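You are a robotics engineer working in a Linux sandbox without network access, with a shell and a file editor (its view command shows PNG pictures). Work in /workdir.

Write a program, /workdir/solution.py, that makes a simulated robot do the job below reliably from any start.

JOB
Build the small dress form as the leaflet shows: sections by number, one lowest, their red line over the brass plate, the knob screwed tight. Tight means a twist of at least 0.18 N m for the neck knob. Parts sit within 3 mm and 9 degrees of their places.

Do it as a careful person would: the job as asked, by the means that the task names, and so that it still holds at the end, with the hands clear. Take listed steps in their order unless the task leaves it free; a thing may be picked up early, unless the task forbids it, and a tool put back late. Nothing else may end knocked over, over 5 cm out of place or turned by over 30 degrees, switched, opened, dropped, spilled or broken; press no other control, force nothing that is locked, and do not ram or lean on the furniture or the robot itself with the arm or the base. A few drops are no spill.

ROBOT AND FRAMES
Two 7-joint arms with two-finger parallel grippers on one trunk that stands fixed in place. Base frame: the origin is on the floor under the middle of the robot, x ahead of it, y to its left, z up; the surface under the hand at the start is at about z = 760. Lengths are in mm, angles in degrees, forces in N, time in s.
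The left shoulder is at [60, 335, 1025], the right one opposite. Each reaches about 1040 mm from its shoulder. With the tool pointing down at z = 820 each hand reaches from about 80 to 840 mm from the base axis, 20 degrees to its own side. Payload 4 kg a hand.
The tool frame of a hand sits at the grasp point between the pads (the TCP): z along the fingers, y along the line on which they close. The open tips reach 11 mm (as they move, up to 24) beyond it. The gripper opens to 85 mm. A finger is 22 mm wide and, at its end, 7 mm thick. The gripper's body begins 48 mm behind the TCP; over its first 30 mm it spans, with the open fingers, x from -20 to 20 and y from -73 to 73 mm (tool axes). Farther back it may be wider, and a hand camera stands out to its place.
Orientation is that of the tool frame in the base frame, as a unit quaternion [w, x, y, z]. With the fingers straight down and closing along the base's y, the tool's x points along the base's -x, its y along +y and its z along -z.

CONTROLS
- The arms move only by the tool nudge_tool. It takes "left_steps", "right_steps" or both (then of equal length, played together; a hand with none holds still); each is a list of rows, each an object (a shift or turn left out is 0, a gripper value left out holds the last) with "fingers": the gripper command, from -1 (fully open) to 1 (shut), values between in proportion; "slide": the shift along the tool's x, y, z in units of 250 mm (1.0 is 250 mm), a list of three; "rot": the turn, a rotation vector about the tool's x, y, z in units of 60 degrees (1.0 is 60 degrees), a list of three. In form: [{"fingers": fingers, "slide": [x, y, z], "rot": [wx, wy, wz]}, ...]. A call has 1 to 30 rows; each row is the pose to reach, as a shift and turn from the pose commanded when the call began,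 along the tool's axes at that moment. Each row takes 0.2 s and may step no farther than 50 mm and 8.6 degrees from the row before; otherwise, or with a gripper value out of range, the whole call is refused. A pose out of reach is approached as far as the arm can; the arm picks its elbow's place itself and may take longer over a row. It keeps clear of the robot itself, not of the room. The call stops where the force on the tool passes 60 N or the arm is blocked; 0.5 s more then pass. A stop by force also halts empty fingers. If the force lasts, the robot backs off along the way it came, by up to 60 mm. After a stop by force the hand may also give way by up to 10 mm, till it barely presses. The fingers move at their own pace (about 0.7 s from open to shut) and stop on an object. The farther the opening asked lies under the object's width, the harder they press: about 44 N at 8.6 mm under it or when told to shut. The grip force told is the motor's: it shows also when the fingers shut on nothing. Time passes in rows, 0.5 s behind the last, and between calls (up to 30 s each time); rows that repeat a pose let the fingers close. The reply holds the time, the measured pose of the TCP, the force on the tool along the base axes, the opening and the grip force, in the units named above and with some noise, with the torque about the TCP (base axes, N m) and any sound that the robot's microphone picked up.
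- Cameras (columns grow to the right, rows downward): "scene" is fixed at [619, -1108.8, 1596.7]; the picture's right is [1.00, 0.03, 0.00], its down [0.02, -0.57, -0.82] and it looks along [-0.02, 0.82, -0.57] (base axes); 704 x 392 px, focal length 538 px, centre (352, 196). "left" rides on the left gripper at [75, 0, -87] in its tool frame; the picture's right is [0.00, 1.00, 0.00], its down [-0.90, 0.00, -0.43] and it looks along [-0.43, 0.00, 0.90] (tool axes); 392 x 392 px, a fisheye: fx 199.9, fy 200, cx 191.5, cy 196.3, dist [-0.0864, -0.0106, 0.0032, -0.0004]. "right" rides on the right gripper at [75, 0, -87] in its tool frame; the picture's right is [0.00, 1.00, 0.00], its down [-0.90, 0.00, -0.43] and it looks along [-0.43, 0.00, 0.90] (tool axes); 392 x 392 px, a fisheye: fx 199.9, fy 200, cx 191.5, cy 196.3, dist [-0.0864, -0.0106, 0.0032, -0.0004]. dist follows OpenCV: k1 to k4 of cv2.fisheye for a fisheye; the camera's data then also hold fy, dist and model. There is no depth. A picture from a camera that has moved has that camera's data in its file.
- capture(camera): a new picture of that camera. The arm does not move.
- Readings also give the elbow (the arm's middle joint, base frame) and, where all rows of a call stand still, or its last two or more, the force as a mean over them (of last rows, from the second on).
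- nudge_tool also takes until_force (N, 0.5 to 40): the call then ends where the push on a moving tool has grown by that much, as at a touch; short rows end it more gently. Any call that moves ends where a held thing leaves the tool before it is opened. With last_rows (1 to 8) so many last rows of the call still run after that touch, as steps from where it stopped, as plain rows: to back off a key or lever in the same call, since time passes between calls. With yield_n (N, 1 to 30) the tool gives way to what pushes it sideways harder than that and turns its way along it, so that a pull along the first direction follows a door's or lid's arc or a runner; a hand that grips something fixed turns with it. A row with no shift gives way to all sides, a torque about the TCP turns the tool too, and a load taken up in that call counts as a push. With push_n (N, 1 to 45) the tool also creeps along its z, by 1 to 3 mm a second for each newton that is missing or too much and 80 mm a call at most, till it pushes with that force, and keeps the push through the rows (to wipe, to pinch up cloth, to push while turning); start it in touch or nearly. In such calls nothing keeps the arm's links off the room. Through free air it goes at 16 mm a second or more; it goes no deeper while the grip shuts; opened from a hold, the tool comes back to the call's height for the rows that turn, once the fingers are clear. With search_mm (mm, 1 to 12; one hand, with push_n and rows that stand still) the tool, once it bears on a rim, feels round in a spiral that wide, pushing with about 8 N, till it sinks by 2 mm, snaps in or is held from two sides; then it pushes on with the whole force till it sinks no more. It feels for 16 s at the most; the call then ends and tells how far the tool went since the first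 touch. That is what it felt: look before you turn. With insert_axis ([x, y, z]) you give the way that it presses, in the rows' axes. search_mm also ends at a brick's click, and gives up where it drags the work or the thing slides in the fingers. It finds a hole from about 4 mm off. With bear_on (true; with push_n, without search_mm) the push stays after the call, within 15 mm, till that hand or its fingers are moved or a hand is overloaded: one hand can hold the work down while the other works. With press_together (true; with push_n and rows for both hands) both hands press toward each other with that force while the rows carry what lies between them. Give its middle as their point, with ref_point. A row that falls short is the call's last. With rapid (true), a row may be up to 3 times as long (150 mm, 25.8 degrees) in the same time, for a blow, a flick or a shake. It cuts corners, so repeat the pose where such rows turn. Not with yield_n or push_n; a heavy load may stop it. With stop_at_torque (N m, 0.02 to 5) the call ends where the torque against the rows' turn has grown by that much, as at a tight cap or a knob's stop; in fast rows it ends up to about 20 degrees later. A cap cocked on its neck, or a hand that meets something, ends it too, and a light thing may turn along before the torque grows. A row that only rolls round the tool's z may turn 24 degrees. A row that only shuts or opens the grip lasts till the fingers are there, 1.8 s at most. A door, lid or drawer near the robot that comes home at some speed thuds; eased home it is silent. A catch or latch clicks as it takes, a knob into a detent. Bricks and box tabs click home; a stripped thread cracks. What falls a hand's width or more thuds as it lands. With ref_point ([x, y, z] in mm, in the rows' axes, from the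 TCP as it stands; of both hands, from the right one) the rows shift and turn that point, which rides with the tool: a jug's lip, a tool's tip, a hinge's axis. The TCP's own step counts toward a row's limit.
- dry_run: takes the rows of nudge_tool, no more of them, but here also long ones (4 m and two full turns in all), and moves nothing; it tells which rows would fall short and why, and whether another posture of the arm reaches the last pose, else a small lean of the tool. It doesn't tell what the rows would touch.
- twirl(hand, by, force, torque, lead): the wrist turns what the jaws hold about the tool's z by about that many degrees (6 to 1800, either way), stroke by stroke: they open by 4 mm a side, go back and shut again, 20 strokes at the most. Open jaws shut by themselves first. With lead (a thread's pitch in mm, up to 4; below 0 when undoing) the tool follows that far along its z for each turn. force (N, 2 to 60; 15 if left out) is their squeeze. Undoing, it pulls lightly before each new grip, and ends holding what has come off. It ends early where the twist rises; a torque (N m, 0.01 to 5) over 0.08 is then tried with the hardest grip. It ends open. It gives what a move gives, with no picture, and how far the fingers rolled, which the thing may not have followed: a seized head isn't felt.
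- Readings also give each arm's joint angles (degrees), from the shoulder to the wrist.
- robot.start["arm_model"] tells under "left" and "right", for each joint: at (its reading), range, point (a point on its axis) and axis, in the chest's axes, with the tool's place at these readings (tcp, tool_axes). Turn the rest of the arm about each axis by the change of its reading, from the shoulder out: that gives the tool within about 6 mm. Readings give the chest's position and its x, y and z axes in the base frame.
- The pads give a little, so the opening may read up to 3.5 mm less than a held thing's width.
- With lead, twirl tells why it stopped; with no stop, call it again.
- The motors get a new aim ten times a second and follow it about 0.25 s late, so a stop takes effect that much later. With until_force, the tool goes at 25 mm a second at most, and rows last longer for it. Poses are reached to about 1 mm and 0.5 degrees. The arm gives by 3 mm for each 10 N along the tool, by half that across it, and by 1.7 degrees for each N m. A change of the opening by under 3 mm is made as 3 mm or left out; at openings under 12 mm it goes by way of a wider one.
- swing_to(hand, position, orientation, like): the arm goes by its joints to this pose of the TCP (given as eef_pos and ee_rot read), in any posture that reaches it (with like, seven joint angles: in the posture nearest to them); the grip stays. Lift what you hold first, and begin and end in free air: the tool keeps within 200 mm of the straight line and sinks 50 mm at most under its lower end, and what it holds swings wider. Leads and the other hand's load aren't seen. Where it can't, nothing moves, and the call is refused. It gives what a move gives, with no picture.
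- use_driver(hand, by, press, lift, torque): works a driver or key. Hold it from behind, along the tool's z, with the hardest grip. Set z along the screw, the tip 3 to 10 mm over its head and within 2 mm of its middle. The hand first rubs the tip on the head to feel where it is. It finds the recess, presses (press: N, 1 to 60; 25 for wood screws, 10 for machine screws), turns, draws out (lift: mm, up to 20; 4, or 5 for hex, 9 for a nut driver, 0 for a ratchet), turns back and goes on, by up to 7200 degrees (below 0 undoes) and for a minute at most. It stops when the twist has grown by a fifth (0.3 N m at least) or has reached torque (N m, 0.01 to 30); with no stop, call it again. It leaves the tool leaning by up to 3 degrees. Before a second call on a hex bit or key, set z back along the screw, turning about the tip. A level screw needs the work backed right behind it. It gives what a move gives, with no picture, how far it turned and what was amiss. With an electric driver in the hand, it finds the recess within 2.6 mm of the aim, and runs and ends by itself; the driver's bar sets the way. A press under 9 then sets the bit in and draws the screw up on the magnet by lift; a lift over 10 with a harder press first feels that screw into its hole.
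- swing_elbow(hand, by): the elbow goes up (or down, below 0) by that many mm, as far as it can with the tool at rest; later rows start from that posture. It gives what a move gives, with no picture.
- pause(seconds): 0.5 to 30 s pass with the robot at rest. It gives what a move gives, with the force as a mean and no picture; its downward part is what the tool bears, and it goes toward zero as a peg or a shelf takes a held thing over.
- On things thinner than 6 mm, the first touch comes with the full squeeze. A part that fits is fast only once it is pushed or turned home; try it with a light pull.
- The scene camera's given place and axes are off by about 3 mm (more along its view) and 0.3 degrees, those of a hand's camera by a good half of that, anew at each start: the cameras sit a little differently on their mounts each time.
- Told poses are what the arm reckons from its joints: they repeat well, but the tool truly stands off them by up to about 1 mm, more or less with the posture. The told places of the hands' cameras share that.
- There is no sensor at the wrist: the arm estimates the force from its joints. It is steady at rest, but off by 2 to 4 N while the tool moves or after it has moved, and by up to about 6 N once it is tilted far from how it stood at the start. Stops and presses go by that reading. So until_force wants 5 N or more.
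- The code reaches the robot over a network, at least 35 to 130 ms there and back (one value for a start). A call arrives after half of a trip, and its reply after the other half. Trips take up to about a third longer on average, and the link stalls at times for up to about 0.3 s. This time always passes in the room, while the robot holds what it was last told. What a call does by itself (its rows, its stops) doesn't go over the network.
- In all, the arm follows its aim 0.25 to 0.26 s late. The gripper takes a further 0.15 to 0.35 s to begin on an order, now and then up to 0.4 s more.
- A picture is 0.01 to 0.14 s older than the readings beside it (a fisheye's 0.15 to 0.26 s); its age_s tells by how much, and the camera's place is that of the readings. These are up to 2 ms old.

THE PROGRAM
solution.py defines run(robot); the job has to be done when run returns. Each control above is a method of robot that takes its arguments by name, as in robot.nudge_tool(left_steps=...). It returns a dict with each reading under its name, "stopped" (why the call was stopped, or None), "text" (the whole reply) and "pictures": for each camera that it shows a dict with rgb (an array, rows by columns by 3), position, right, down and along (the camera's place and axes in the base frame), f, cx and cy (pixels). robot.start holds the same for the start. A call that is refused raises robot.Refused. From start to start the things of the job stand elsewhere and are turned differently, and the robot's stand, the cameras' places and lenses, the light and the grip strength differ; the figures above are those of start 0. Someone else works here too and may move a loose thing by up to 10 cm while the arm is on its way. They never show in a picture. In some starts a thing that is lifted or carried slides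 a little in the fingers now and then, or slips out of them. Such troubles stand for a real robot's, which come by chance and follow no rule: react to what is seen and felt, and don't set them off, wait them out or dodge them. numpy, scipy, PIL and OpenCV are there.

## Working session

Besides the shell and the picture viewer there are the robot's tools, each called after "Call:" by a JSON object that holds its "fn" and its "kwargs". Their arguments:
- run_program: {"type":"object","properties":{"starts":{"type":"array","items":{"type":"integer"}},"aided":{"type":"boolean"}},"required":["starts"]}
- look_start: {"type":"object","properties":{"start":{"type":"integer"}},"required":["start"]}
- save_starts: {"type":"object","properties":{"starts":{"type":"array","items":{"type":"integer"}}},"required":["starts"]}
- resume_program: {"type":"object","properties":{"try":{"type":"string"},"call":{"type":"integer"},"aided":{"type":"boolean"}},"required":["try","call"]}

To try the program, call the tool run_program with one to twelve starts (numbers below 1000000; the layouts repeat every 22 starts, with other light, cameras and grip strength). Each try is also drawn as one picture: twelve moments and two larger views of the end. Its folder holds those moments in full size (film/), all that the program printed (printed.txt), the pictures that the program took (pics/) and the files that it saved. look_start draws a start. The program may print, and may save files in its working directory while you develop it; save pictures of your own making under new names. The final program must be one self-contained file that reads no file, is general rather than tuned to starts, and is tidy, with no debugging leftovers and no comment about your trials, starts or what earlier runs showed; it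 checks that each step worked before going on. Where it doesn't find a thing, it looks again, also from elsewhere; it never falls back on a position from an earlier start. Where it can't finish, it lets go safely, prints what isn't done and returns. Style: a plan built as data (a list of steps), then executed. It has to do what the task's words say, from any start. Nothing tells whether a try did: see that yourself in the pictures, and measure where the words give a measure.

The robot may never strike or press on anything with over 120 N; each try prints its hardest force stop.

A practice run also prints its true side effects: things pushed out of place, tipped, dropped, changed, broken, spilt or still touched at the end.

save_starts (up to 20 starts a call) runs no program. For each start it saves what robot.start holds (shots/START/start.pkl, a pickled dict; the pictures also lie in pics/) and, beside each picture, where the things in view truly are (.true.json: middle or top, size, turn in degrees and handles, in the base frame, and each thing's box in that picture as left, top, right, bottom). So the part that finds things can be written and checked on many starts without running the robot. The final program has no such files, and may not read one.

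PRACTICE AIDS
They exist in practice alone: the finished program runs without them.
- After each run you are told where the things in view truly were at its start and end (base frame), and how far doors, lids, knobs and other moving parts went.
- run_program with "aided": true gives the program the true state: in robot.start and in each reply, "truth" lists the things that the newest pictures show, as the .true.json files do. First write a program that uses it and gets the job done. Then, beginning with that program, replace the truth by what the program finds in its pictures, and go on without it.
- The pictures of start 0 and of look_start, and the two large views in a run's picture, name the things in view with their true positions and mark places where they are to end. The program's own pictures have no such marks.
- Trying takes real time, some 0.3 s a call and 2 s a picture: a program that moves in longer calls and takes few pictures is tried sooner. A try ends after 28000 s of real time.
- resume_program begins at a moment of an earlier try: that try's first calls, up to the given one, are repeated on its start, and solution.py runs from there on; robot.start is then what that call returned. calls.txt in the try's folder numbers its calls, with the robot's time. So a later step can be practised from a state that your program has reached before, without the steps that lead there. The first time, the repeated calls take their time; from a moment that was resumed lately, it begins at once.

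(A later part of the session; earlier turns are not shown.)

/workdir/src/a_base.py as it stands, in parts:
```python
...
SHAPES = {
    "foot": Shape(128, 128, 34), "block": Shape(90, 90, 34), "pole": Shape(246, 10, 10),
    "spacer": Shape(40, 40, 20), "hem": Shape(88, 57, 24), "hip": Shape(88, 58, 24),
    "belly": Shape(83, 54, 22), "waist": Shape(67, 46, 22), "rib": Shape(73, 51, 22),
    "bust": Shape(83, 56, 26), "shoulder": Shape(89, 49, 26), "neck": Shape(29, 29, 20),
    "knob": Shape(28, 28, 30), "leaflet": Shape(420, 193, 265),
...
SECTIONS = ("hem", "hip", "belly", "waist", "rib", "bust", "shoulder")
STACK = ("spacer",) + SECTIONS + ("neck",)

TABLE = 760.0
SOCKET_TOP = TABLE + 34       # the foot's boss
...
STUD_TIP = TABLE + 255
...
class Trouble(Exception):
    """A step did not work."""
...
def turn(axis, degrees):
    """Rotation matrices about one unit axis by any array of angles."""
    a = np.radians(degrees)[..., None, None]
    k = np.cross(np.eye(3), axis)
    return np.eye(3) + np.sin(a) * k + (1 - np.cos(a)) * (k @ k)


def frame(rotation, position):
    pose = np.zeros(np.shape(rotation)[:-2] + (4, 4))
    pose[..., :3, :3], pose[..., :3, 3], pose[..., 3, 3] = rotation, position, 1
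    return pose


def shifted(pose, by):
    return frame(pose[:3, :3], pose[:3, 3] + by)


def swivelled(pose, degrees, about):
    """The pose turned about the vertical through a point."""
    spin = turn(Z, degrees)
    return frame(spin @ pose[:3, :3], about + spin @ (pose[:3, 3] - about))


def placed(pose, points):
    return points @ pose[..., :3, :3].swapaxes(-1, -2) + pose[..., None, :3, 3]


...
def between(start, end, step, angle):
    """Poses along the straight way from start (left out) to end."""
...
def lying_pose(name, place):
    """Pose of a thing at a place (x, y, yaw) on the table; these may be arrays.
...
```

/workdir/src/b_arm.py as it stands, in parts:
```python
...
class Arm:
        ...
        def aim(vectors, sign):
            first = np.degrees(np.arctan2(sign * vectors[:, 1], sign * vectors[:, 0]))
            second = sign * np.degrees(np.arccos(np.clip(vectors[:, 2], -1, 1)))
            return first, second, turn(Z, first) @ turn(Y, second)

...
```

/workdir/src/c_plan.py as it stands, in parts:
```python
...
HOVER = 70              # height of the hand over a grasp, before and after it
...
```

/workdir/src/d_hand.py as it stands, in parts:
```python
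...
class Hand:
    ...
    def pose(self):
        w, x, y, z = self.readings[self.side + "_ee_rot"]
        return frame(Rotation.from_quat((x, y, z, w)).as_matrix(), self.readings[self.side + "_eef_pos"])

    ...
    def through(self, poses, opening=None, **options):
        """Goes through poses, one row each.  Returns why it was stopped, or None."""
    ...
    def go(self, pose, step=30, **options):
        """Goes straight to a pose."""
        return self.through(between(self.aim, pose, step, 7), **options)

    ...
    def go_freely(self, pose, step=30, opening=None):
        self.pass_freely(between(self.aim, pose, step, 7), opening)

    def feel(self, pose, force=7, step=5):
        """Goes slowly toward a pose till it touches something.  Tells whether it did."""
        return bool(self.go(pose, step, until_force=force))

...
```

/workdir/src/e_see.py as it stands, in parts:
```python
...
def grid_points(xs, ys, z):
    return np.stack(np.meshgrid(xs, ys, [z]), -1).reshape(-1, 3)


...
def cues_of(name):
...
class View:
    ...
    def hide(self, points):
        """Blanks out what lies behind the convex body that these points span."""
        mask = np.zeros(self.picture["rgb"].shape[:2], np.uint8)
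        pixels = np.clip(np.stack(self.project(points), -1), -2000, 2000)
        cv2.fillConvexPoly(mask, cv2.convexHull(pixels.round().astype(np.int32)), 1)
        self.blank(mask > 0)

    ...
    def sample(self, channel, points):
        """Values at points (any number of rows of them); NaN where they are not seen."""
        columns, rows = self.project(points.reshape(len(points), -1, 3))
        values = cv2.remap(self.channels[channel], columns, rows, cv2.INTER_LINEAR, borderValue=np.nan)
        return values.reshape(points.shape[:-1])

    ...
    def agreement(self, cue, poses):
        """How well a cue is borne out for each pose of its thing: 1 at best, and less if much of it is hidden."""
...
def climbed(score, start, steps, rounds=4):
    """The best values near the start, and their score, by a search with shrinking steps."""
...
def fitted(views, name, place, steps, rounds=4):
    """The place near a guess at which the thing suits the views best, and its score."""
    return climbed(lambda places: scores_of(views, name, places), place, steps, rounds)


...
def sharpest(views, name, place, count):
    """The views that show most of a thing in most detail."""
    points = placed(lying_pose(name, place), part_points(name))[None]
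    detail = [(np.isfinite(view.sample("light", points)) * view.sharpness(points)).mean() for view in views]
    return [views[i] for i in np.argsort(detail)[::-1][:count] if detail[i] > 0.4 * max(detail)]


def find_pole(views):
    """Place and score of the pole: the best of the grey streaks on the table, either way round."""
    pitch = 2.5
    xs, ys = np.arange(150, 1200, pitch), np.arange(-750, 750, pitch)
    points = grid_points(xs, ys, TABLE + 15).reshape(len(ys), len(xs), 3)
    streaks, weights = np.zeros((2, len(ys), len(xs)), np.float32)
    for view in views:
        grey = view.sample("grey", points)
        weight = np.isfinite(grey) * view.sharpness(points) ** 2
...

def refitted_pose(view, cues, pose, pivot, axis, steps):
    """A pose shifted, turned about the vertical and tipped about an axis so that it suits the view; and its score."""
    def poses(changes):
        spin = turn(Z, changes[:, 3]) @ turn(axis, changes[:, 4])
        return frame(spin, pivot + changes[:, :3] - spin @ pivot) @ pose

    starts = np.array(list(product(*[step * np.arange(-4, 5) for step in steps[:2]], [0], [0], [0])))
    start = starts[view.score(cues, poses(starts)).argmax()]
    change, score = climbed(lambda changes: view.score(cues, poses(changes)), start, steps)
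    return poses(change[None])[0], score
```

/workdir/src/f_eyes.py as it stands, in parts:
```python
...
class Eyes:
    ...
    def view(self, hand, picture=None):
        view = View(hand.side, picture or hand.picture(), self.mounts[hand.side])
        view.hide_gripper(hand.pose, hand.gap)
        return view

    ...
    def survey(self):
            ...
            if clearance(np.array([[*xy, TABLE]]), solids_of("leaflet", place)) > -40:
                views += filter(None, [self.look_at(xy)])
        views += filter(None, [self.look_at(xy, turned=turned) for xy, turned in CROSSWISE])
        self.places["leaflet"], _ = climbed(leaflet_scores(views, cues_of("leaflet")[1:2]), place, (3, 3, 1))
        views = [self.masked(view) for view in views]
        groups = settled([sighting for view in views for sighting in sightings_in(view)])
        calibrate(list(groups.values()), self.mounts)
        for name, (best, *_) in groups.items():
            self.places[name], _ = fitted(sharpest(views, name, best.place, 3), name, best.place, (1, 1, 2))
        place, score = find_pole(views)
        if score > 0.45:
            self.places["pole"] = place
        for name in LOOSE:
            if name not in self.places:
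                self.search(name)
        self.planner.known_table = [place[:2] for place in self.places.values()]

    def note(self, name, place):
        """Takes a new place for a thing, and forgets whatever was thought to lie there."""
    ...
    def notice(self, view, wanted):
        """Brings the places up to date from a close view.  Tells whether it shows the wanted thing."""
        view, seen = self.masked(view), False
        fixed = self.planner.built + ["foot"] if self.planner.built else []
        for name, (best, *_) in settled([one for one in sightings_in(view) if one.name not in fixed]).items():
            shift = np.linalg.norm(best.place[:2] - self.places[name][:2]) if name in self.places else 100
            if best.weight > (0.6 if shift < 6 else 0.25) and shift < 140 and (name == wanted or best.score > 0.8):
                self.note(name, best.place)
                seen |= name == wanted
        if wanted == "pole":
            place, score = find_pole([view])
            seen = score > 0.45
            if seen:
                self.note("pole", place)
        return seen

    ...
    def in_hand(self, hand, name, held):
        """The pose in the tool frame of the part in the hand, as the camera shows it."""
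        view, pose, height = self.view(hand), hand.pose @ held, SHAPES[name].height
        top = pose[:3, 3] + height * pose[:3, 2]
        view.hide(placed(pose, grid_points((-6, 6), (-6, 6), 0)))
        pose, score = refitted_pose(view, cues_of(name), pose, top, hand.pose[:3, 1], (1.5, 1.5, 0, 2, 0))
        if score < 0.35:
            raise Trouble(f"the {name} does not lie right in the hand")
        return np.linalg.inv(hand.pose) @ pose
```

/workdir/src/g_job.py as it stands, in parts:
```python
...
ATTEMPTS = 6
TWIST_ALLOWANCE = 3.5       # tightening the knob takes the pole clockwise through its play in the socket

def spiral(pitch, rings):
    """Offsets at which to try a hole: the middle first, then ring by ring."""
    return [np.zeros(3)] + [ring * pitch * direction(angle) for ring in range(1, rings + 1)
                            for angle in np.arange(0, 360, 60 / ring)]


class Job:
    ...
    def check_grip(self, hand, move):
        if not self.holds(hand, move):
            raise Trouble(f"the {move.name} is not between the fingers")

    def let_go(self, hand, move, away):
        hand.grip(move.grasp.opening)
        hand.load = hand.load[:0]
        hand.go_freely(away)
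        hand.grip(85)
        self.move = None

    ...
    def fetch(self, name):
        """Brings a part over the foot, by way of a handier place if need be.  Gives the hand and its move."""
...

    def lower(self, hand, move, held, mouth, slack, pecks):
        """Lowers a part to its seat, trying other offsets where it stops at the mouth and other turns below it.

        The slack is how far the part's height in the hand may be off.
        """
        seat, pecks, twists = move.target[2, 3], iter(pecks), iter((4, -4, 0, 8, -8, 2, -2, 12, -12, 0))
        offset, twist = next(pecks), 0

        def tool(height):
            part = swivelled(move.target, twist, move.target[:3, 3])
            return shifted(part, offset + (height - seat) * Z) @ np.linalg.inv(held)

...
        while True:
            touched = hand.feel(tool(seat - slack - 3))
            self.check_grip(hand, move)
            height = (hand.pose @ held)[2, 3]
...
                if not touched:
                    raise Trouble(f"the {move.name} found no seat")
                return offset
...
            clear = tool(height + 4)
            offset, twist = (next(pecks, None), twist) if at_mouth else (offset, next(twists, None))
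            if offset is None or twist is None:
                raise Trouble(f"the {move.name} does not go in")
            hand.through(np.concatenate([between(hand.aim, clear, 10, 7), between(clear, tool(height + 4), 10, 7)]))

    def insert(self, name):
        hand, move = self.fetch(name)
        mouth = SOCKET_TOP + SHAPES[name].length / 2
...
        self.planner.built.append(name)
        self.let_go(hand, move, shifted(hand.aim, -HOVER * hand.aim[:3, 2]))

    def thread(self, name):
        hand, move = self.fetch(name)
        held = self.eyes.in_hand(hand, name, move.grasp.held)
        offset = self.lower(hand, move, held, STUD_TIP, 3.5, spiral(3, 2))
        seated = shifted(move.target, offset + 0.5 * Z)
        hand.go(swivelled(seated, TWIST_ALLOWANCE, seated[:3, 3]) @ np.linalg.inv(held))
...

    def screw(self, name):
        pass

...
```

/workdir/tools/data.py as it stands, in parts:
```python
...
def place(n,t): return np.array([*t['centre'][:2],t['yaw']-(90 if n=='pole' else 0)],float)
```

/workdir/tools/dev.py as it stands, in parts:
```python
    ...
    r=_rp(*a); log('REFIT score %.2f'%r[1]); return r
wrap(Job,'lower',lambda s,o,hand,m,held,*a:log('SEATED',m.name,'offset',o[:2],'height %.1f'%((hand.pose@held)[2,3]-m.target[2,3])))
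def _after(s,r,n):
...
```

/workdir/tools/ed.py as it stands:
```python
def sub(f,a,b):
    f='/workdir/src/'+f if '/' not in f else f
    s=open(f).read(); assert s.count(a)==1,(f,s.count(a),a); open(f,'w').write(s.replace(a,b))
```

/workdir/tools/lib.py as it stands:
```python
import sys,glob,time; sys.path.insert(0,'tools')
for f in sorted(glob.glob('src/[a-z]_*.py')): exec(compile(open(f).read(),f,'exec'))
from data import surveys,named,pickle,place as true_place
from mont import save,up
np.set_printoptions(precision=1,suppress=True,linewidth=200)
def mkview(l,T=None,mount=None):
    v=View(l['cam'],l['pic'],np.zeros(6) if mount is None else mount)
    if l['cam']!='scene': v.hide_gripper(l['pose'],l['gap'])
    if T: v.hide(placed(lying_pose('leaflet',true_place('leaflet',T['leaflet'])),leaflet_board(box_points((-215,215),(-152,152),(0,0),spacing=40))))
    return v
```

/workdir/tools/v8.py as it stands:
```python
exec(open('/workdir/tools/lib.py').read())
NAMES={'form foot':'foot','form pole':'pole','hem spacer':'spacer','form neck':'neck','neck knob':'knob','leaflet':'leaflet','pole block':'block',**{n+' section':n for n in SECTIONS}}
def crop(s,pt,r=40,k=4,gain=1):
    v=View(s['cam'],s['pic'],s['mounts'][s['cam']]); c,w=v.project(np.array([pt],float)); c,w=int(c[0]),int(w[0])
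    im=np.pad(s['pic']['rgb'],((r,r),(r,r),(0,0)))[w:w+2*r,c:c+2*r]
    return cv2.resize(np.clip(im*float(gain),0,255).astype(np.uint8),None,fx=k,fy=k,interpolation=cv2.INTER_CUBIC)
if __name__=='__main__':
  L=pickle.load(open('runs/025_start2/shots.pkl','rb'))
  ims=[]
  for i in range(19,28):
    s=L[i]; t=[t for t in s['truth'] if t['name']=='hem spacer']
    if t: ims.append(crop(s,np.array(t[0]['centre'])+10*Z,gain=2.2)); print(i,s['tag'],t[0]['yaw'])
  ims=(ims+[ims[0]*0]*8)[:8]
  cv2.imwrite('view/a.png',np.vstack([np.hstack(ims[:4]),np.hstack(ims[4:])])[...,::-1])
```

View /workdir/view/a.png

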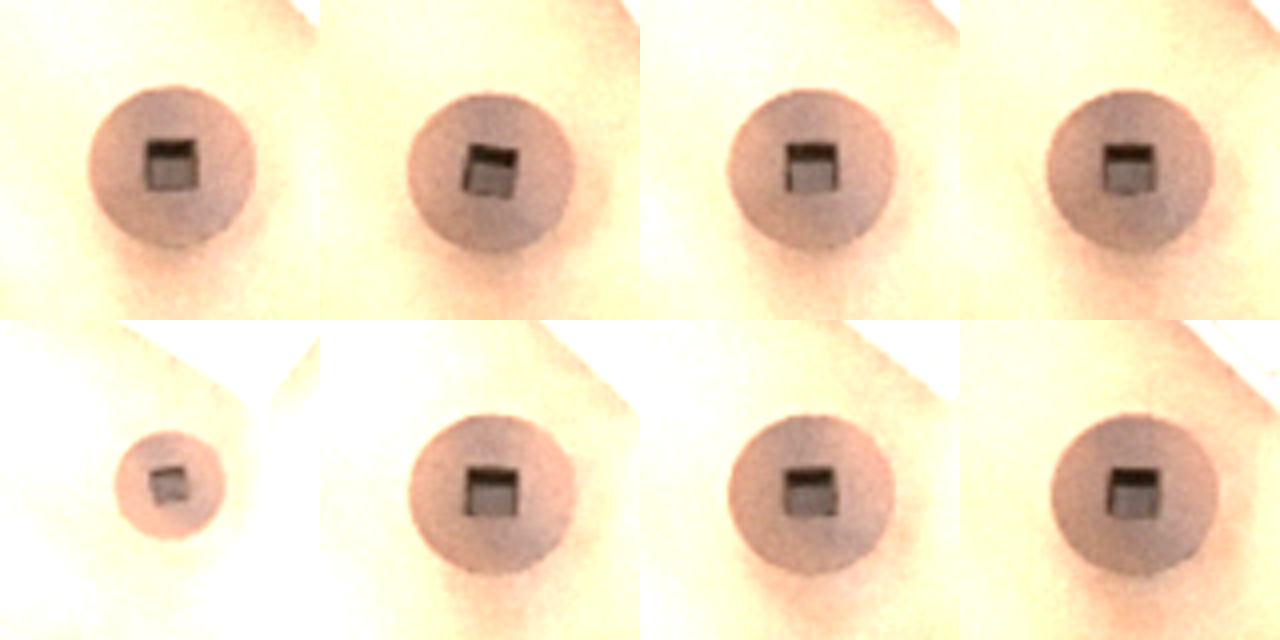

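```bash
cd /workdir; cat tools/data.py; cat > tools/v9.py <<'E'
__name__='x'
exec(open('/workdir/tools/v8.py').read())
def hole_stat(view,name,place,sig=1.5,pw=2):
    steps=np.arange(-11,11.1,0.5); points=grid_points(steps,steps,SHAPES[name].height)
    light=view.sample("light",placed(lying_pose(name,place),points).reshape(len(steps),-1,3))
    slope=ndimage.gaussian_filter(light,sig,(0,1))+1j*ndimage.gaussian_filter(light,sig,(1,0))
    inside=np.linalg.norm(points[:,:2],axis=1).reshape(light.shape)<8.5
    return np.nansum((slope**4/(np.abs(slope)+1e-6)**(4-pw))[inside])
L=pickle.load(open('runs/025_start2/shots.pkl','rb'))
for sig,pw in ((1,2),(1.5,2),(1.5,1),(2,1.5)):
  o=[]
  for i in range(19,27):
    s=L[i]; t=[t for t in s['truth'] if t['name']=='hem spacer'][0]; v=mkview(s,None,s['mounts'][s['cam']])
    p=np.array([*t['centre'][:2],t['yaw']])+(1,-1,0); o.append(np.angle(hole_stat(v,'spacer',p,sig,pw),1)/4)
  print(sig,pw,np.array(o))
  E={'spacer':[],'neck':[]}
  for d in sorted(glob.glob('runs/02[12]_*/shots.pkl')):
    LL=pickle.load(open(d,'rb')); T={}
    for l in LL: T.update({NAMES.get(t['name']):t for t in l.get('truth') or []})
    vs=[mkview(l) for l in LL if l['cam']!='scene']
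    for n in E:
      p=np.array([*T[n]['centre'][:2],T[n]['yaw']]); vv=sharpest(vs,n,p,3)
      z=sum(hole_stat(v,n,fitted([v],n,p,(1,1,0))[0],sig,pw) for v in vv); E[n].append(np.angle(z,1)/4)
  print({n:np.array(e) for n,e in E.items()})
for i,s in enumerate(L):
  if s['tag'].startswith('in_hand'):
    n,held=s['move']; v=mkview(s,None,s['mounts'][s['cam']]); pose=s['pose']@held; h=SHAPES[n].height
    v.hide(placed(pose,grid_points((-6,6),(-6,6),0)))
    print(n,[ (dz,round(refitted_pose(v,cues_of(n),shifted(pose,dz*Z),pose[:3,3]+h*Z,s['pose'][:3,1],(1.5,1.5,0,2,0))[1],2)) for dz in range(-9,13,3)])
E
python3 tools/v9.py | sed 's/np.float..//g'
```

```text
import sys,pickle,glob,re,numpy as np
sys.path.insert(0,'tools')
NAMES={'form foot':'foot','form pole':'pole','hem spacer':'spacer','form neck':'neck','neck knob':'knob','leaflet':'leaflet','pole block':'block',**{n+' section':n for n in ("hem", "hip", "belly", "waist", "rib", "bust", "shoulder")}}
def named(tr): return {NAMES.get(t['name'],t['name']):t for t in tr or []}
def surveys():
    for f in sorted(glob.glob('runs/02[12]_start*/shots.pkl')):
        L=pickle.load(open(f,'rb')); T={}
        for l in L: T.update(named(l['truth']))
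        yield int(re.search(r'start(\d+)',f)[1]),L,T
def place(n,t): return np.array([*t['centre'][:2],t['yaw']-(90 if n=='pole' else 0)],float)
1 2 [ 0.2  0.6 -1.2 -1.  -2.2  0.3  0.6  0.2]
{'spacer': array([-0.7, -0.6, -0.7, -0.8,  2.4, -0.8, -1.5, -0.5, -0.5, -0.1,  0.9, -1.3], dtype=float32), 'neck': array([ 0.2,  1.6, -1.3,  0.8, -0.2,  1. , -0.2,  1. , -2.2, -0.8,  1. ,  0.5], dtype=float32)}
1.5 2 [ 0.   0.  -1.3 -1.1 -1.8  0.2  0.4  0.3]
{'spacer': array([-0.5, -0.4, -0.5, -0.8,  2.2, -0.8, -1.5, -0. , -0.4, -0.2,  0.7, -1.5], dtype=float32), 'neck': array([ 0. ,  2.2, -1.3,  0.5, -0.3,  0.7, -0.2,  0.8, -1.7, -0.4,  0.9,  0.4], dtype=float32)}
1.5 1 [ 0.1 -0.2 -1.3 -1.1 -1.4  0.4  0.1 -0.1]
{'spacer': array([-0.6, -0.2, -0.3, -0.8,  1.5, -1.1, -1.4,  0.2, -0.5, -0.4,  0.4, -2.3], dtype=float32), 'neck': array([-0. ,  2. , -1.3,  0.1, -0.3,  0.7, -0.1,  0.9, -1.4, -0.3,  0.7,  0.3], dtype=float32)}
2 1.5 [-0.2 -0.6 -1.5 -1.2 -1.3  0.2 -0.1  0.1]
{'spacer': array([-0.4,  0. , -0.3, -0.9,  1.7, -0.9, -1.4,  0.1, -0.3, -0.3,  0.3, -2. ], dtype=float32), 'neck': array([-0.1,  2.3, -1.2,  0.3, -0.3,  0.6, -0.1,  0.7, -1.4, -0.2,  0.9,  0.3], dtype=float32)}
spacer [(-9, (0.63)), (-6, (0.63)), (-3, (0.64)), (0, (0.67)), (3, (0.67)), (6, (0.67)), (9, (0.69)), (12, (0.71))]
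hem [(-9, (0.43)), (-6, (0.49)), (-3, (0.54)), (0, (0.57)), (3, (0.64)), (6, (0.59)), (9, (0.49)), (12, (0.43))]
hip [(-9, (0.45)), (-6, (0.51)), (-3, (0.54)), (0, (0.65)), (3, (0.64)), (6, (0.65)), (9, (0.61)), (12, (0.51))]
```

```bash
cd /workdir; cat > tools/v10.py <<'E'
__name__='x'
exec(open('/workdir/tools/v8.py').read())
L=pickle.load(open('runs/025_start2/shots.pkl','rb'))
ims=[]
for i,s in enumerate(L[:37]):
  if s['tag']=='' or s['tag'].startswith('in_hand'):
    ims.append(s['pic']['rgb']); print(i,s['tag'],s['built'])
ims=(ims+[ims[0]*0]*6)[:6]
cv2.imwrite('view/a.png',np.vstack([np.hstack(ims[:3]),np.hstack(ims[3:])])[...,::-1])
E
python3 tools/v10.py
```

```text
18  ['pole']
27 in_hand<thread ['pole']
28  ['pole', 'spacer']
31 in_hand<thread ['pole', 'spacer']
32  ['pole', 'spacer', 'hem']
35 in_hand<thread ['pole', 'spacer', 'hem']
```

View /workdir/view/a.png

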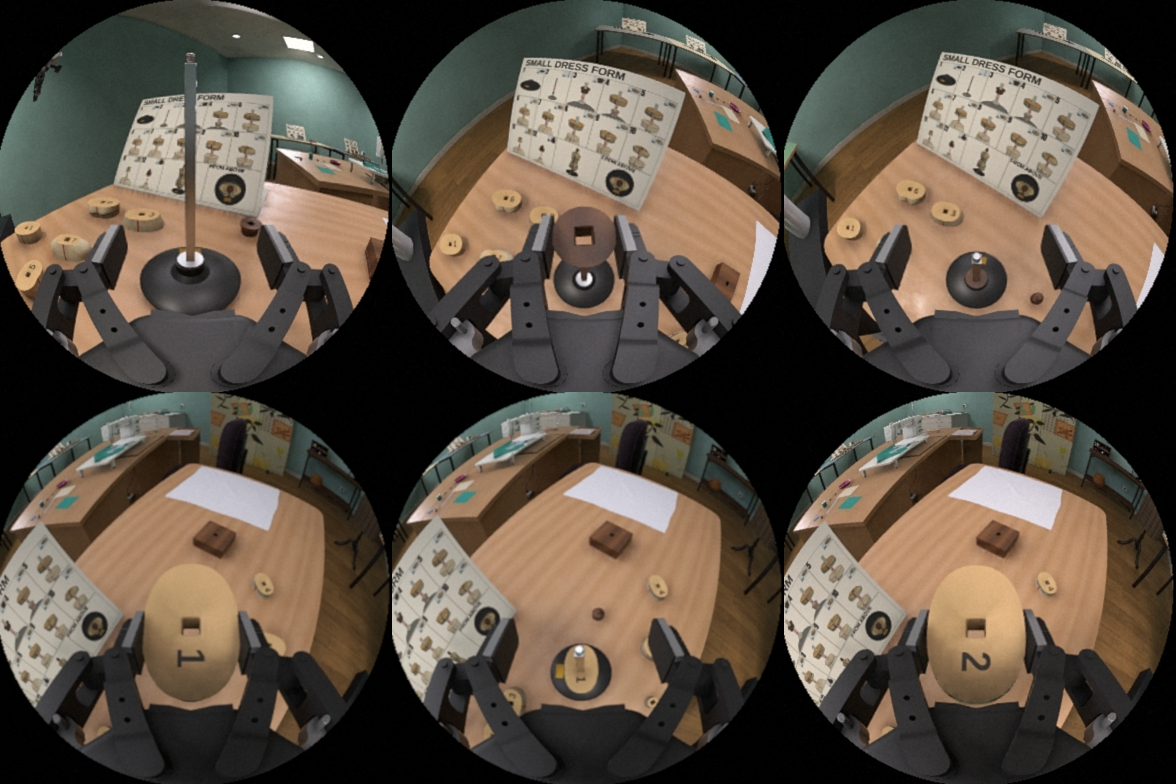

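```bash
cd /workdir; python3 - <<'E'
import sys; sys.path.insert(0,'tools')
from ed import sub
sub('e_see.py','''def find_pole(views):''','''def squared(views, name, place):
    """The place of a round part, turned to the edges of its square hole."""
    steps = np.arange(-11, 11.1, 0.5)
    points = grid_points(steps, steps, SHAPES[name].height).reshape(len(steps), -1, 3)
    fourfold = 0
    for view in views:
        light = view.sample("light", placed(lying_pose(name, place), points))
        slope = ndimage.gaussian_filter(light, 1.5, (0, 1)) + 1j * ndimage.gaussian_filter(light, 1.5, (1, 0))
        slope = np.nan_to_num(slope[np.linalg.norm(points[..., :2], axis=2) < 8.5])
        fourfold += np.sum(np.abs(slope) * np.exp(4j * np.angle(slope)))
    return place + (0, 0, np.angle(fourfold, deg=True) / 4) if name in ROUND else place


def find_pole(views):''')
sub('a_base.py','''STACK = ("spacer",) + SECTIONS + ("neck",)
''','''STACK = ("spacer",) + SECTIONS + ("neck",)
ROUND = ("spacer", "neck")
''')
sub('f_eyes.py','''            self.places[name], _ = fitted(sharpest(views, name, best.place, 3), name, best.place, (1, 1, 2))
''','''            chosen = sharpest(views, name, best.place, 3)
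            self.places[name] = squared(chosen, name, fitted(chosen, name, best.place, (1, 1, 2))[0])
''')
sub('f_eyes.py','self.note(name, best.place)','self.note(name, squared([view], name, best.place))')
sub('f_eyes.py','''        pose, score = refitted_pose(view, cues_of(name), pose, top, hand.pose[:3, 1], (1.5, 1.5, 0, 2, 0))
''','''        pose, score = refitted_pose(view, cues_of(name), pose, top, 2 * (name in SECTIONS))
''')
s=open('src/e_see.py').read(); i=s.index('def refitted_pose')
open('src/e_see.py','w').write(s[:i]+'''def refitted_pose(view, cues, pose, pivot, turn_step):
    """A pose shifted level and turned about the vertical through a pivot so that it suits the view; and its score."""
    def poses(changes):
        spin = turn(Z, changes[:, 2])
        return frame(spin, pivot + changes * (1, 1, 0) - spin @ pivot) @ pose

    starts = grid_points(*[np.arange(-12, 12.1, 1.5)] * 2, 0)
    start = starts[view.score(cues, poses(starts)).argmax()]
    change, score = climbed(lambda changes: view.score(cues, poses(changes)), start, (1, 1, turn_step))
    return poses(change[None])[0], score
''')
s=open('src/g_job.py').read(); i=s.index('    def lower('); j=s.index('    def screw(')
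open('src/g_job.py','w').write(s[:i]+'''    def lower(self, hand, move, held, mouth, slack, pecks):
        """Lowers a part to its seat, trying other offsets where it stops at the mouth and other turns below it.

        The slack is how far the part's height in the hand may be off.  Tells whether a seat was felt.
        """
        seat, pecks, twists = move.target[2, 3], iter(pecks), iter((4, -4, 0, 8, -8, 2, -2, 12, -12, 0))
        offset, twist = next(pecks), 0

        def tool(height):
            part = swivelled(move.target, twist, move.target[:3, 3])
            return shifted(part, offset + (height - seat) * Z) @ np.linalg.inv(held)

        hand.go_freely(tool(mouth + slack + 2), step=15)
        while True:
            touched = hand.feel(tool(seat - slack - 4))
            self.check_grip(hand, move)
            height = (hand.pose @ held)[2, 3]
            if height < seat + slack:
                return touched
            at_mouth = height > mouth - slack - 2
            clear = tool(height + 4)
            offset, twist = (next(pecks, None), twist) if at_mouth else (offset, next(twists, None))
            if offset is None or twist is None:
                raise Trouble(f"the {move.name} does not go in")
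            hand.through(np.concatenate([between(hand.aim, clear, 10, 7), between(clear, tool(height + 4), 10, 7)]))

    def insert(self, name):
        hand, move = self.fetch(name)
        mouth = SOCKET_TOP + SHAPES[name].length / 2
        if not self.lower(hand, move, move.grasp.held, mouth, 11, spiral(1.8, 4)):
            raise Trouble(f"the {name} found no socket")
        self.planner.built.append(name)
        self.let_go(hand, move, shifted(hand.aim, -HOVER * hand.aim[:3, 2]))

    def thread(self, name):
        hand, move = self.fetch(name)
        held = self.eyes.in_hand(hand, name, move.grasp.held)
        if not self.lower(hand, move, held, STUD_TIP, 7, spiral(3, 2)):
            raise Trouble(f"the {name} found no seat")
        if name in SECTIONS:
            seated = frame(turn(Z, self.places["foot"][2] + TWIST_ALLOWANCE), (hand.pose @ held)[:3, 3] + 0.5 * Z)
            hand.go(seated @ np.linalg.inv(held))
        self.planner.built.append(name)
        self.let_go(hand, move, shifted(hand.aim, (move.place.poses[-1][2, 3] - hand.aim[2, 3]) * Z))

'''+s[j:])
sub('g_job.py','TWIST_ALLOWANCE = 3.5  ','TWIST_ALLOWANCE = 6.5  ')
sub('/workdir/tools/dev.py',"'offset',o[:2],'height %.1f'%((hand.pose@held)[2,3]-m.target[2,3])))","o,(hand.pose@held)[:3,3]-m.target[:3,3]))")
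E
./mk.sh dev
```

```text
(no output)
```

Call:
{"fn": "run_program", "kwargs": {"starts": [2,3,9,11], "aided": true}}

```text
start 2: the program ran to its end; ended at 605 s after 304 calls; force stops 0; side effects: none; picture: runs/026_start2/film.png
truly, at the start (base frame, mm): form foot middle [582.0, -27.0, 777.0], turned 146.0 degrees; form pole middle [734.0, -259.0, 770.0], turned 166.0 degrees; hem spacer middle [730.0, 4.0, 770.0], turned -13.0 degrees; hem section middle [326.0, 209.0, 772.0], turned -26.0 degrees; hip section middle [526.0, -196.0, 772.0], turned 32.0 degrees; belly section middle [588.0, 140.0, 771.0], turned -41.0 degrees; waist section middle [650.0, -294.0, 771.0], turned 163.0 degrees; rib section middle [353.0, 50.0, 771.0], turned 59.0 degrees; bust section middle [527.0, 231.0, 773.0], turned -45.0 degrees; shoulder section middle [437.0, 114.0, 773.0], turned -33.0 degrees; form neck middle [437.0, -112.0, 770.0], turned -91.0 degrees; neck knob middle [674.0, -129.0, 775.0], turned 27.0 degrees; leaflet middle [773.0, 260.0, 893.0], turned -63.0 degrees
truly, at the end (base frame, mm): form foot middle [582.0, -27.0, 777.0], turned 146.0 degrees; form pole middle [582.0, -27.0, 892.0], turned 150.0 degrees; hem spacer middle [582.0, -27.0, 808.0], turned -26.0 degrees; hem section middle [582.0, -27.0, 830.0], turned 155.0 degrees; hip section middle [582.0, -27.0, 854.0], turned 154.0 degrees; belly section middle [582.0, -27.0, 877.0], turned 153.0 degrees; waist section middle [582.0, -27.0, 898.0], turned 152.0 degrees; rib section middle [582.0, -26.0, 920.0], turned 154.0 degrees; bust section middle [583.0, -24.0, 944.0], turned 151.0 degrees; shoulder section middle [582.0, -27.0, 970.0], turned 153.0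 degrees; form neck middle [582.0, -27.0, 993.0], turned -34.0 degrees; neck knob middle [674.0, -129.0, 775.0], turned 27.0 degrees
Trouble at 'thread shoulder': the left hand did not arrive: stopped in row 14 (left hand): the held thing left the tool; the commanded pose is now the measured one.
The dress form is built.

start 3: the program ran to its end; ended at 591 s after 282 calls; force stops 0; side effects: none; picture: runs/026_start3/film.png
truly, at the start (base frame, mm): form foot middle [528.0, -11.0, 777.0], turned -14.0 degrees; form pole middle [765.0, 25.0, 770.0], turned 23.0 degrees; hem spacer middle [934.0, -129.0, 770.0], turned -39.0 degrees; hem section middle [473.0, 204.0, 772.0], turned -72.0 degrees; hip section middle [605.0, -180.0, 772.0], turned -26.0 degrees; belly section middle [669.0, 206.0, 771.0], turned -65.0 degrees; waist section middle [672.0, -280.0, 771.0], turned -59.0 degrees; rib section middle [426.0, 101.0, 771.0], turned 13.0 degrees; bust section middle [475.0, 362.0, 773.0], turned 6.0 degrees; shoulder section middle [571.0, 152.0, 773.0], turned -52.0 degrees; form neck middle [793.0, -109.0, 770.0], turned 153.0 degrees; neck knob middle [732.0, -185.0, 775.0], turned -33.0 degrees; leaflet middle [843.0, 330.0, 893.0], turned -63.0 degrees
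truly, at the end (base frame, mm): form foot middle [527.0, -10.0, 777.0], turned -12.0 degrees; form pole middle [527.0, -10.0, 892.0], turned -9.0 degrees; hem spacer middle [527.0, -10.0, 808.0], turned -8.0 degrees; hem section middle [527.0, -10.0, 830.0], turned -4.0 degrees; hip section middle [527.0, -10.0, 854.0], turned -4.0 degrees; belly section middle [527.0, -10.0, 877.0], turned -8.0 degrees; waist section middle [527.0, -10.0, 899.0], turned -6.0 degrees; rib section middle [527.0, -11.0, 920.0], turned -6.0 degrees; bust section middle [526.0, -13.0, 944.0], turned -5.0 degrees; shoulder section middle [526.0, -10.0, 970.0], turned -10.0 degrees; form neck middle [527.0, -10.0, 993.0], turned 170.0 degrees; neck knob middle [732.0, -185.0, 775.0], turned -33.0 degrees
The dress form is built.

start 9: the program ran to its end; ended at 725 s after 290 calls; force stops 0; side effects: none; picture: runs/026_start9/film.png
truly, at the start (base frame, mm): form foot middle [624.0, -81.0, 777.0], turned 16.0 degrees; form pole middle [853.0, -70.0, 770.0], turned -1.0 degrees; hem spacer middle [937.0, -181.0, 770.0], turned 142.0 degrees; hem section middle [407.0, 160.0, 772.0], turned -147.0 degrees; hip section middle [564.0, -246.0, 772.0], turned -169.0 degrees; belly section middle [690.0, 113.0, 771.0], turned -60.0 degrees; waist section middle [742.0, -377.0, 771.0], turned -154.0 degrees; rib section middle [491.0, -6.0, 771.0], turned 99.0 degrees; bust section middle [601.0, 233.0, 773.0], turned -54.0 degrees; shoulder section middle [561.0, 100.0, 773.0], turned -72.0 degrees; form neck middle [806.0, -187.0, 770.0], turned 89.0 degrees; neck knob middle [670.0, -219.0, 775.0], turned 174.0 degrees; leaflet middle [879.0, 224.0,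 893.0], turned -63.0 degrees
truly, at the end (base frame, mm): form foot middle [624.0, -81.0, 777.0], turned 16.0 degrees; form pole middle [823.0, -21.0, 770.0], turned 47.0 degrees; hem spacer middle [937.0, -181.0, 770.0], turned 142.0 degrees; hem section middle [407.0, 160.0, 772.0], turned -147.0 degrees; hip section middle [564.0, -246.0, 772.0], turned -169.0 degrees; belly section middle [690.0, 113.0, 771.0], turned -60.0 degrees; waist section middle [742.0, -377.0, 771.0], turned -154.0 degrees; rib section middle [491.0, -6.0, 771.0], turned 99.0 degrees; bust section middle [601.0, 233.0, 773.0], turned -54.0 degrees; shoulder section middle [561.0, 100.0, 773.0], turned -72.0 degrees; form neck middle [806.0, -187.0, 770.0], turned 89.0 degrees; neck knob middle [670.0, -219.0, 775.0], turned 174.0 degrees
Trouble at 'insert pole': the pole could not be brought to the foot.
Trouble at 'insert pole': the pole could not be brought to the foot.
Trouble at 'insert pole': the pole could not be brought to the foot.
Trouble at 'insert pole': the pole could not be brought to the foot.
Trouble at 'insert pole': the pole could not be brought to the foot.
Trouble at 'insert pole': the pole could not be brought to the foot.
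Not done: insert pole, thread spacer, thread hem, thread hip, thread belly, thread waist, thread rib, thread bust, thread shoulder, thread neck, screw knob

start 11: the program ran to its end; ended at 763 s after 290 calls; force stops 0; side effects: none; picture: runs/026_start11/film.png
truly, at the start (base frame, mm): form foot middle [686.0, 107.0, 777.0], turned -116.0 degrees; form pole middle [926.0, -119.0, 770.0], turned 11.0 degrees; hem spacer middle [723.0, -115.0, 770.0], turned 107.0 degrees; hem section middle [393.0, 319.0, 772.0], turned -31.0 degrees; hip section middle [534.0, -10.0, 772.0], turned 134.0 degrees; belly section middle [621.0, 324.0, 771.0], turned -63.0 degrees; waist section middle [624.0, -158.0, 771.0], turned -103.0 degrees; rib section middle [503.0, 188.0, 771.0], turned 77.0 degrees; bust section middle [563.0, 422.0, 773.0], turned -62.0 degrees; shoulder section middle [563.0, 259.0, 773.0], turned -53.0 degrees; form neck middle [781.0, 190.0, 770.0], turned -143.0 degrees; neck knob middle [773.0, 5.0, 775.0], turned -11.0 degrees; leaflet middle [843.0, 401.0, 893.0], turned -63.0 degrees
truly, at the end (base frame, mm): form foot middle [686.0, 107.0, 777.0], turned -116.0 degrees; form pole middle [909.0, -1.0, 770.0], turned 62.0 degrees; hem spacer middle [723.0, -115.0, 770.0], turned 107.0 degrees; hem section middle [393.0, 319.0, 772.0], turned -31.0 degrees; hip section middle [534.0, -10.0, 772.0], turned 134.0 degrees; belly section middle [621.0, 324.0, 771.0], turned -63.0 degrees; waist section middle [624.0, -158.0, 771.0], turned -103.0 degrees; rib section middle [503.0, 188.0, 771.0], turned 77.0 degrees; bust section middle [563.0, 422.0, 773.0], turned -62.0 degrees; shoulder section middle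 [563.0, 259.0, 773.0], turned -53.0 degrees; form neck middle [781.0, 190.0, 770.0], turned -143.0 degrees; neck knob middle [773.0, 5.0, 775.0], turned -11.0 degrees
Trouble at 'insert pole': the pole could not be brought to the foot.
Trouble at 'insert pole': the pole could not be brought to the foot.
Trouble at 'insert pole': the pole could not be brought to the foot.
Trouble at 'insert pole': the pole could not be brought to the foot.
Trouble at 'insert pole': the pole could not be brought to the foot.
Trouble at 'insert pole': the pole could not be brought to the foot.
Not done: insert pole, thread spacer, thread hem, thread hip, thread belly, thread waist, thread rib, thread bust, thread shoulder, thread neck, screw knob
```

```bash
cd /workdir; for s in 9 11; do grep -v '^   #' runs/026_start$s/log.txt | cut -c1-130 | head -12; done; grep -E 'SURVEY|INHAND|SEATED|AFTER|TROUBLE' runs/026_start3/log.txt | sed 's/np.float64//' | cut -c1-200
```

```text
SURVEY leaf[ 1.1 -2.4  2. ] rib[-0.2  1.2  0. ] foot[ 1.   1.6 -0.5] bust[3.6 2.7 0.8] shou[ 1.4  0.8 -1.1] bell[0.6 0.8 0. ] hip[
MOVE pole drag right [-1. 45.]
NOTICE pole True [ 0.8 -0.9 -0.5] wrong: []
MOVE pole stage left [-44.  35.]
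NOTICE pole False [ 0.9 -3.  -0.5] wrong: []
NOTICE pole True [-1.1  1.1  0.4] wrong: []
MOVE pole stage left [-43.  35.]
NOTICE pole False [-1.1  1.1  0.4] wrong: []
NOTICE pole True [-0.8  0.7  0.4] wrong: []
MOVE pole stage left [-43.  35.]
NOTICE pole False [-0.8  0.7  0.4] wrong: []
NOTICE pole True [-1.8  1.2  0.6] wrong: []
SURVEY leaf[ 0.4 -2.4 -0.5] spac[ 0.5 -1.2  2.2] foot[ 1.1 -1.5 -0.2] rib[-0.  -0.4  1.8] hip[-0.1 -1.2  0. ] knob[-0.4 -1.7 -0. ]
MOVE pole drag right [11. 45.]
NOTICE pole True [ 0.4 -1.5  1.2] wrong: []
MOVE pole stage left [-30.  50.]
NOTICE pole False [-1.6 -5.1 -1.8] wrong: []
NOTICE pole True [ 0.6  2.1 -0.7] wrong: []
MOVE pole stage left [-29.  50.]
NOTICE pole False [ 0.6  2.1 -0.7] wrong: []
NOTICE pole True [ 0.6  2.1 -0.5] wrong: []
MOVE pole stage left [-29.  50.]
NOTICE pole False [ 0.6  2.1 -0.5] wrong: []
NOTICE pole True [-1.   2.9 -0.3] wrong: []
SURVEY leaf[ 0.4 -1.5 -0.1] foot[-1.7 -0.2 -1.9] hem[-0.4  0.8 -0.5] shou[-0.4  1.4 -0.5] knob[-1.  1.  0.] rib[-1.7  0.8  1.1] hip[-1.5  1.  -1. ] bell[-2.   0.3  0.9] bloc[-1.5 -0.4 -0.9] spac[-1.  
SEATED pole True [1.2 0.1 0.9]
AFTER pole [('pole', [527.0, -11.0, 892.0], -15.0, 0), ('pole', [527.0, -11.0, 892.0], -15.0, 0), ('foot', [528.0, -11.0, 777.0], -14.0, 0)]
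INHAND spacer change [-2.   1.7 -0. ] 0.0 err [-3.4  1.2  1.8] ((0.9), 0)
SEATED spacer True [-1.1  0.8  1.3]
AFTER spacer [('spacer', [528.0, -12.0, 808.0], -16.0, 0), ('pole', [528.0, -12.0, 892.0], -15.0, 0), ('foot', [528.0, -11.0, 777.0], -14.0, 0)]
INHAND hem change [-0.7 -1.2  0. ] -5.5 err [-0.4 -1.4 -4.8] ((1.1), 0)
SEATED hem True [ 0.1 -0.7  0.8]
AFTER hem [('hem', [527.0, -10.0, 830.0], -3.0, 0), ('pole', [527.0, -10.0, 892.0], -8.0, 0), ('foot', [527.0, -10.0, 777.0], -12.0, 0)]
INHAND hip change [-1.  -1.8 -0. ] -2.0 err [-1.4 -1.5 -3.4] ((1.1), 0)
SEATED hip True [-0.4 -0.4 -0. ]
AFTER hip [('hip', [527.0, -10.0, 854.0], -4.0, 0), ('pole', [527.0, -10.0, 892.0], -8.0, 0), ('foot', [527.0, -10.0, 777.0], -12.0, 0)]
INHAND belly change [ 0.5 -3.1  0. ] 0.2 err [-0.3 -3.7  1. ] ((0.6), 0)
SEATED belly True [-0.3 -0.5  0.7]
AFTER belly [('belly', [526.0, -10.0, 877.0], -10.0, 0), ('pole', [527.0, -10.0, 892.0], -10.0, 0), ('foot', [527.0, -10.0, 777.0], -12.0, 0)]
INHAND waist change [ 0.9  1.4 -0. ] -2.2 err [-0.8  1.7 -3.6] ((-0.5), 0)
SEATED waist True [-0.2  1.1 -0.3]
AFTER waist [('waist', [527.0, -10.0, 899.0], -7.0, 0), ('pole', [527.0, -10.0, 892.0], -9.0, 0), ('foot', [527.0, -10.0, 777.0], -12.0, 0)]
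INHAND rib change [-0.   1.7  0. ] 0.5 err [-1.4  1.7  0.2] ((0.1), 0)
SEATED rib True [-0.1  0.2  0.6]
AFTER rib [('rib', [527.0, -11.0, 921.0], -8.0, 0), ('pole', [527.0, -10.0, 892.0], -10.0, 0), ('foot', [527.0, -10.0, 777.0], -12.0, 0)]
INHAND bust change [-0.1  1.5  0. ] -5.0 err [ 0.8  1.  -4.1] ((-0.0), 0)
SEATED bust True [ 0.8 -0.8  0.6]
AFTER bust [('bust', [526.0, -13.0, 945.0], -5.0, 0), ('pole', [527.0, -10.0, 892.0], -8.0, 0), ('foot', [527.0, -10.0, 777.0], -12.0, 0)]
INHAND shoulder change [-0.8 -2.5  0. ] 1.0 err [-1.5 -2.6  0.7] ((0.9), 0)
SEATED shoulder True [-0.3 -0.6  0.9]
AFTER shoulder [('shoulder', [526.0, -10.0, 971.0], -9.0, 0), ('pole', [527.0, -10.0, 892.0], -9.0, 0), ('foot', [527.0, -10.0, 777.0], -12.0, 0)]
INHAND neck change [0.9 1.4 0. ] 0.0 err [-1.5  0.4 -2.3] ((-0.7), 0)
SEATED neck True [-0.1  0.3 -0.9]
AFTER neck [('neck', [527.0, -10.0, 993.0], 170.0, 0), ('pole', [527.0, -10.0, 892.0], -9.0, 0), ('foot', [527.0, -10.0, 777.0], -12.0, 0)]
```

```bash
cd /workdir; cat > tools/v10.py <<'E'
__name__='x'
exec(open('/workdir/tools/v8.py').read())
ims=[]
for st in (9,11):
  L=pickle.load(open(f'runs/026_start{st}/shots.pkl','rb'))
  for s in [s for s in L if s['tag'].startswith('corrected')][:2]:
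    v=mkview(s,None,s['mounts'][s['cam']]); im=s['pic']['rgb'].copy(); im[np.isnan(v.channels['light'])]//=2
    ims.append(im); p=s['places']['pole']
    print(st,find_pole([v]),p,[v.agreement(c,lying_pose('pole',p[None].T)) for c in cues_of('pole')], fitted([v],'pole',p,(3,3,1.5)))
cv2.imwrite('view/a.png',np.hstack(ims)[...,::-1])
E
python3 tools/v10.py; grep -A14 'MOVE pole drag' runs/026_start11/log.txt | cut -c1-170 | head -16
```

```text
9 (array([852.7, -70. , 268.7]), np.float64(0.8019851843516033)) [852.5 -68.9 269.1] [array([0.8]), array([0.8]), array([0.8])] (array([852.9, -71.6, 268.9]), np.float64(0.8016049186388651))
9 (array([878.7, -78.6, 132.8]), np.float64(0.33593349297841385)) [823.9 -24.  -43.5] [array([0.8]), array([0.6]), array([0.])] (array([822.7, -20.6, -42.8]), np.float64(0.31941216096423924))
11 (array([ 926.4, -120.5,  282.2]), np.float64(0.8883152632486253)) [ 925.8 -119.7  280.9] [array([0.7]), array([0.9]), array([0.9])] (array([ 926.6, -120.5,  282. ]), np.float64(0.8884684259241277))
11 (array([903.1,   4.2, 149.1]), np.float64(0.32844353649557007)) [907.4  -6.1 -29.8] [array([-0.4]), array([0.1]), array([0.])] (array([908.2,   0.7, -27.9]), np.float64(0.31959781729297715))
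MOVE pole drag right [11. 45.]
   #41 94 r swing travel<insert [899.3 -27.1 876.4] F [-1.1  2.2  0.2] gap 85.0 0.1 J [ 31  66  25  46 -21  27  -4] 
   #42 pic 17 corrected<insert
NOTICE pole True [ 0.4 -1.5  1.2] wrong: []
   #43 98 r nudge take<insert [897.7 -28.  838.9] F [ 0.5 -0.2 -0.4] gap 22.2 0.0 J [ 30  68  23  48 -23  22   1] 
   #44 100 r nudge take<insert [897.7 -28.2 807.1] F [0.5 0.5 0.4] gap 22.2 0.0 J [ 30  70  22  48 -24  19   1] 
   #45 101 r nudge take<insert [897.5 -28.3 807.1] F [0.4 0.4 0.5] gap 4.3 23.9 J [ 30  70  22  48 -24  19   1] 
   #46 105 r nudge drag<insert [820.6  33.8 812.4] F [ 2.1  0.1 -1.5] gap 4.3 24.7 J [  5  73 -30  46 -12  34  61] 
   #47 106 r nudge drag<insert [820.1  34.5 807.3] F [ 1.9  1.9 -1.5] gap 3.9 24.1 J [  5  73 -30  46 -12  34  62] 
   #48 107 r nudge let_go<drag [820.3  34.5 807.4] F [2.1 1.7 0.1] gap 21.8 0.0 J [  5  73 -30  46 -12  34  62] 
   #49 109 r nudge let_go<drag [820.   34.3 877.3] F [ 0.8  0.1 -0.6] gap 21.8 0.0 J [  6  67 -26  45 -14  40  58] 
   #50 110 r nudge let_go<drag [820.5  33.8 876.4] F [ 1.   0.2 -1.2] gap 84.2 0.2 J [  6  67 -26  45 -14  39  58] 
MOVE pole stage left [-30.  50.]
   #51 116 r swing travel<park [ 677.8 -336.6 1020.3] F [ 0.   0.  -0.4] gap 84.2 0.1 J [-15  34 -13  69  -7  63  38] 
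   #52 118 r swing travel<park [ 319.6 -519.9 1120.5] F [-0.3  2.1 -1.1] gap 84.2 0.0 J [-31   1   6  92   0  87  16] 
```

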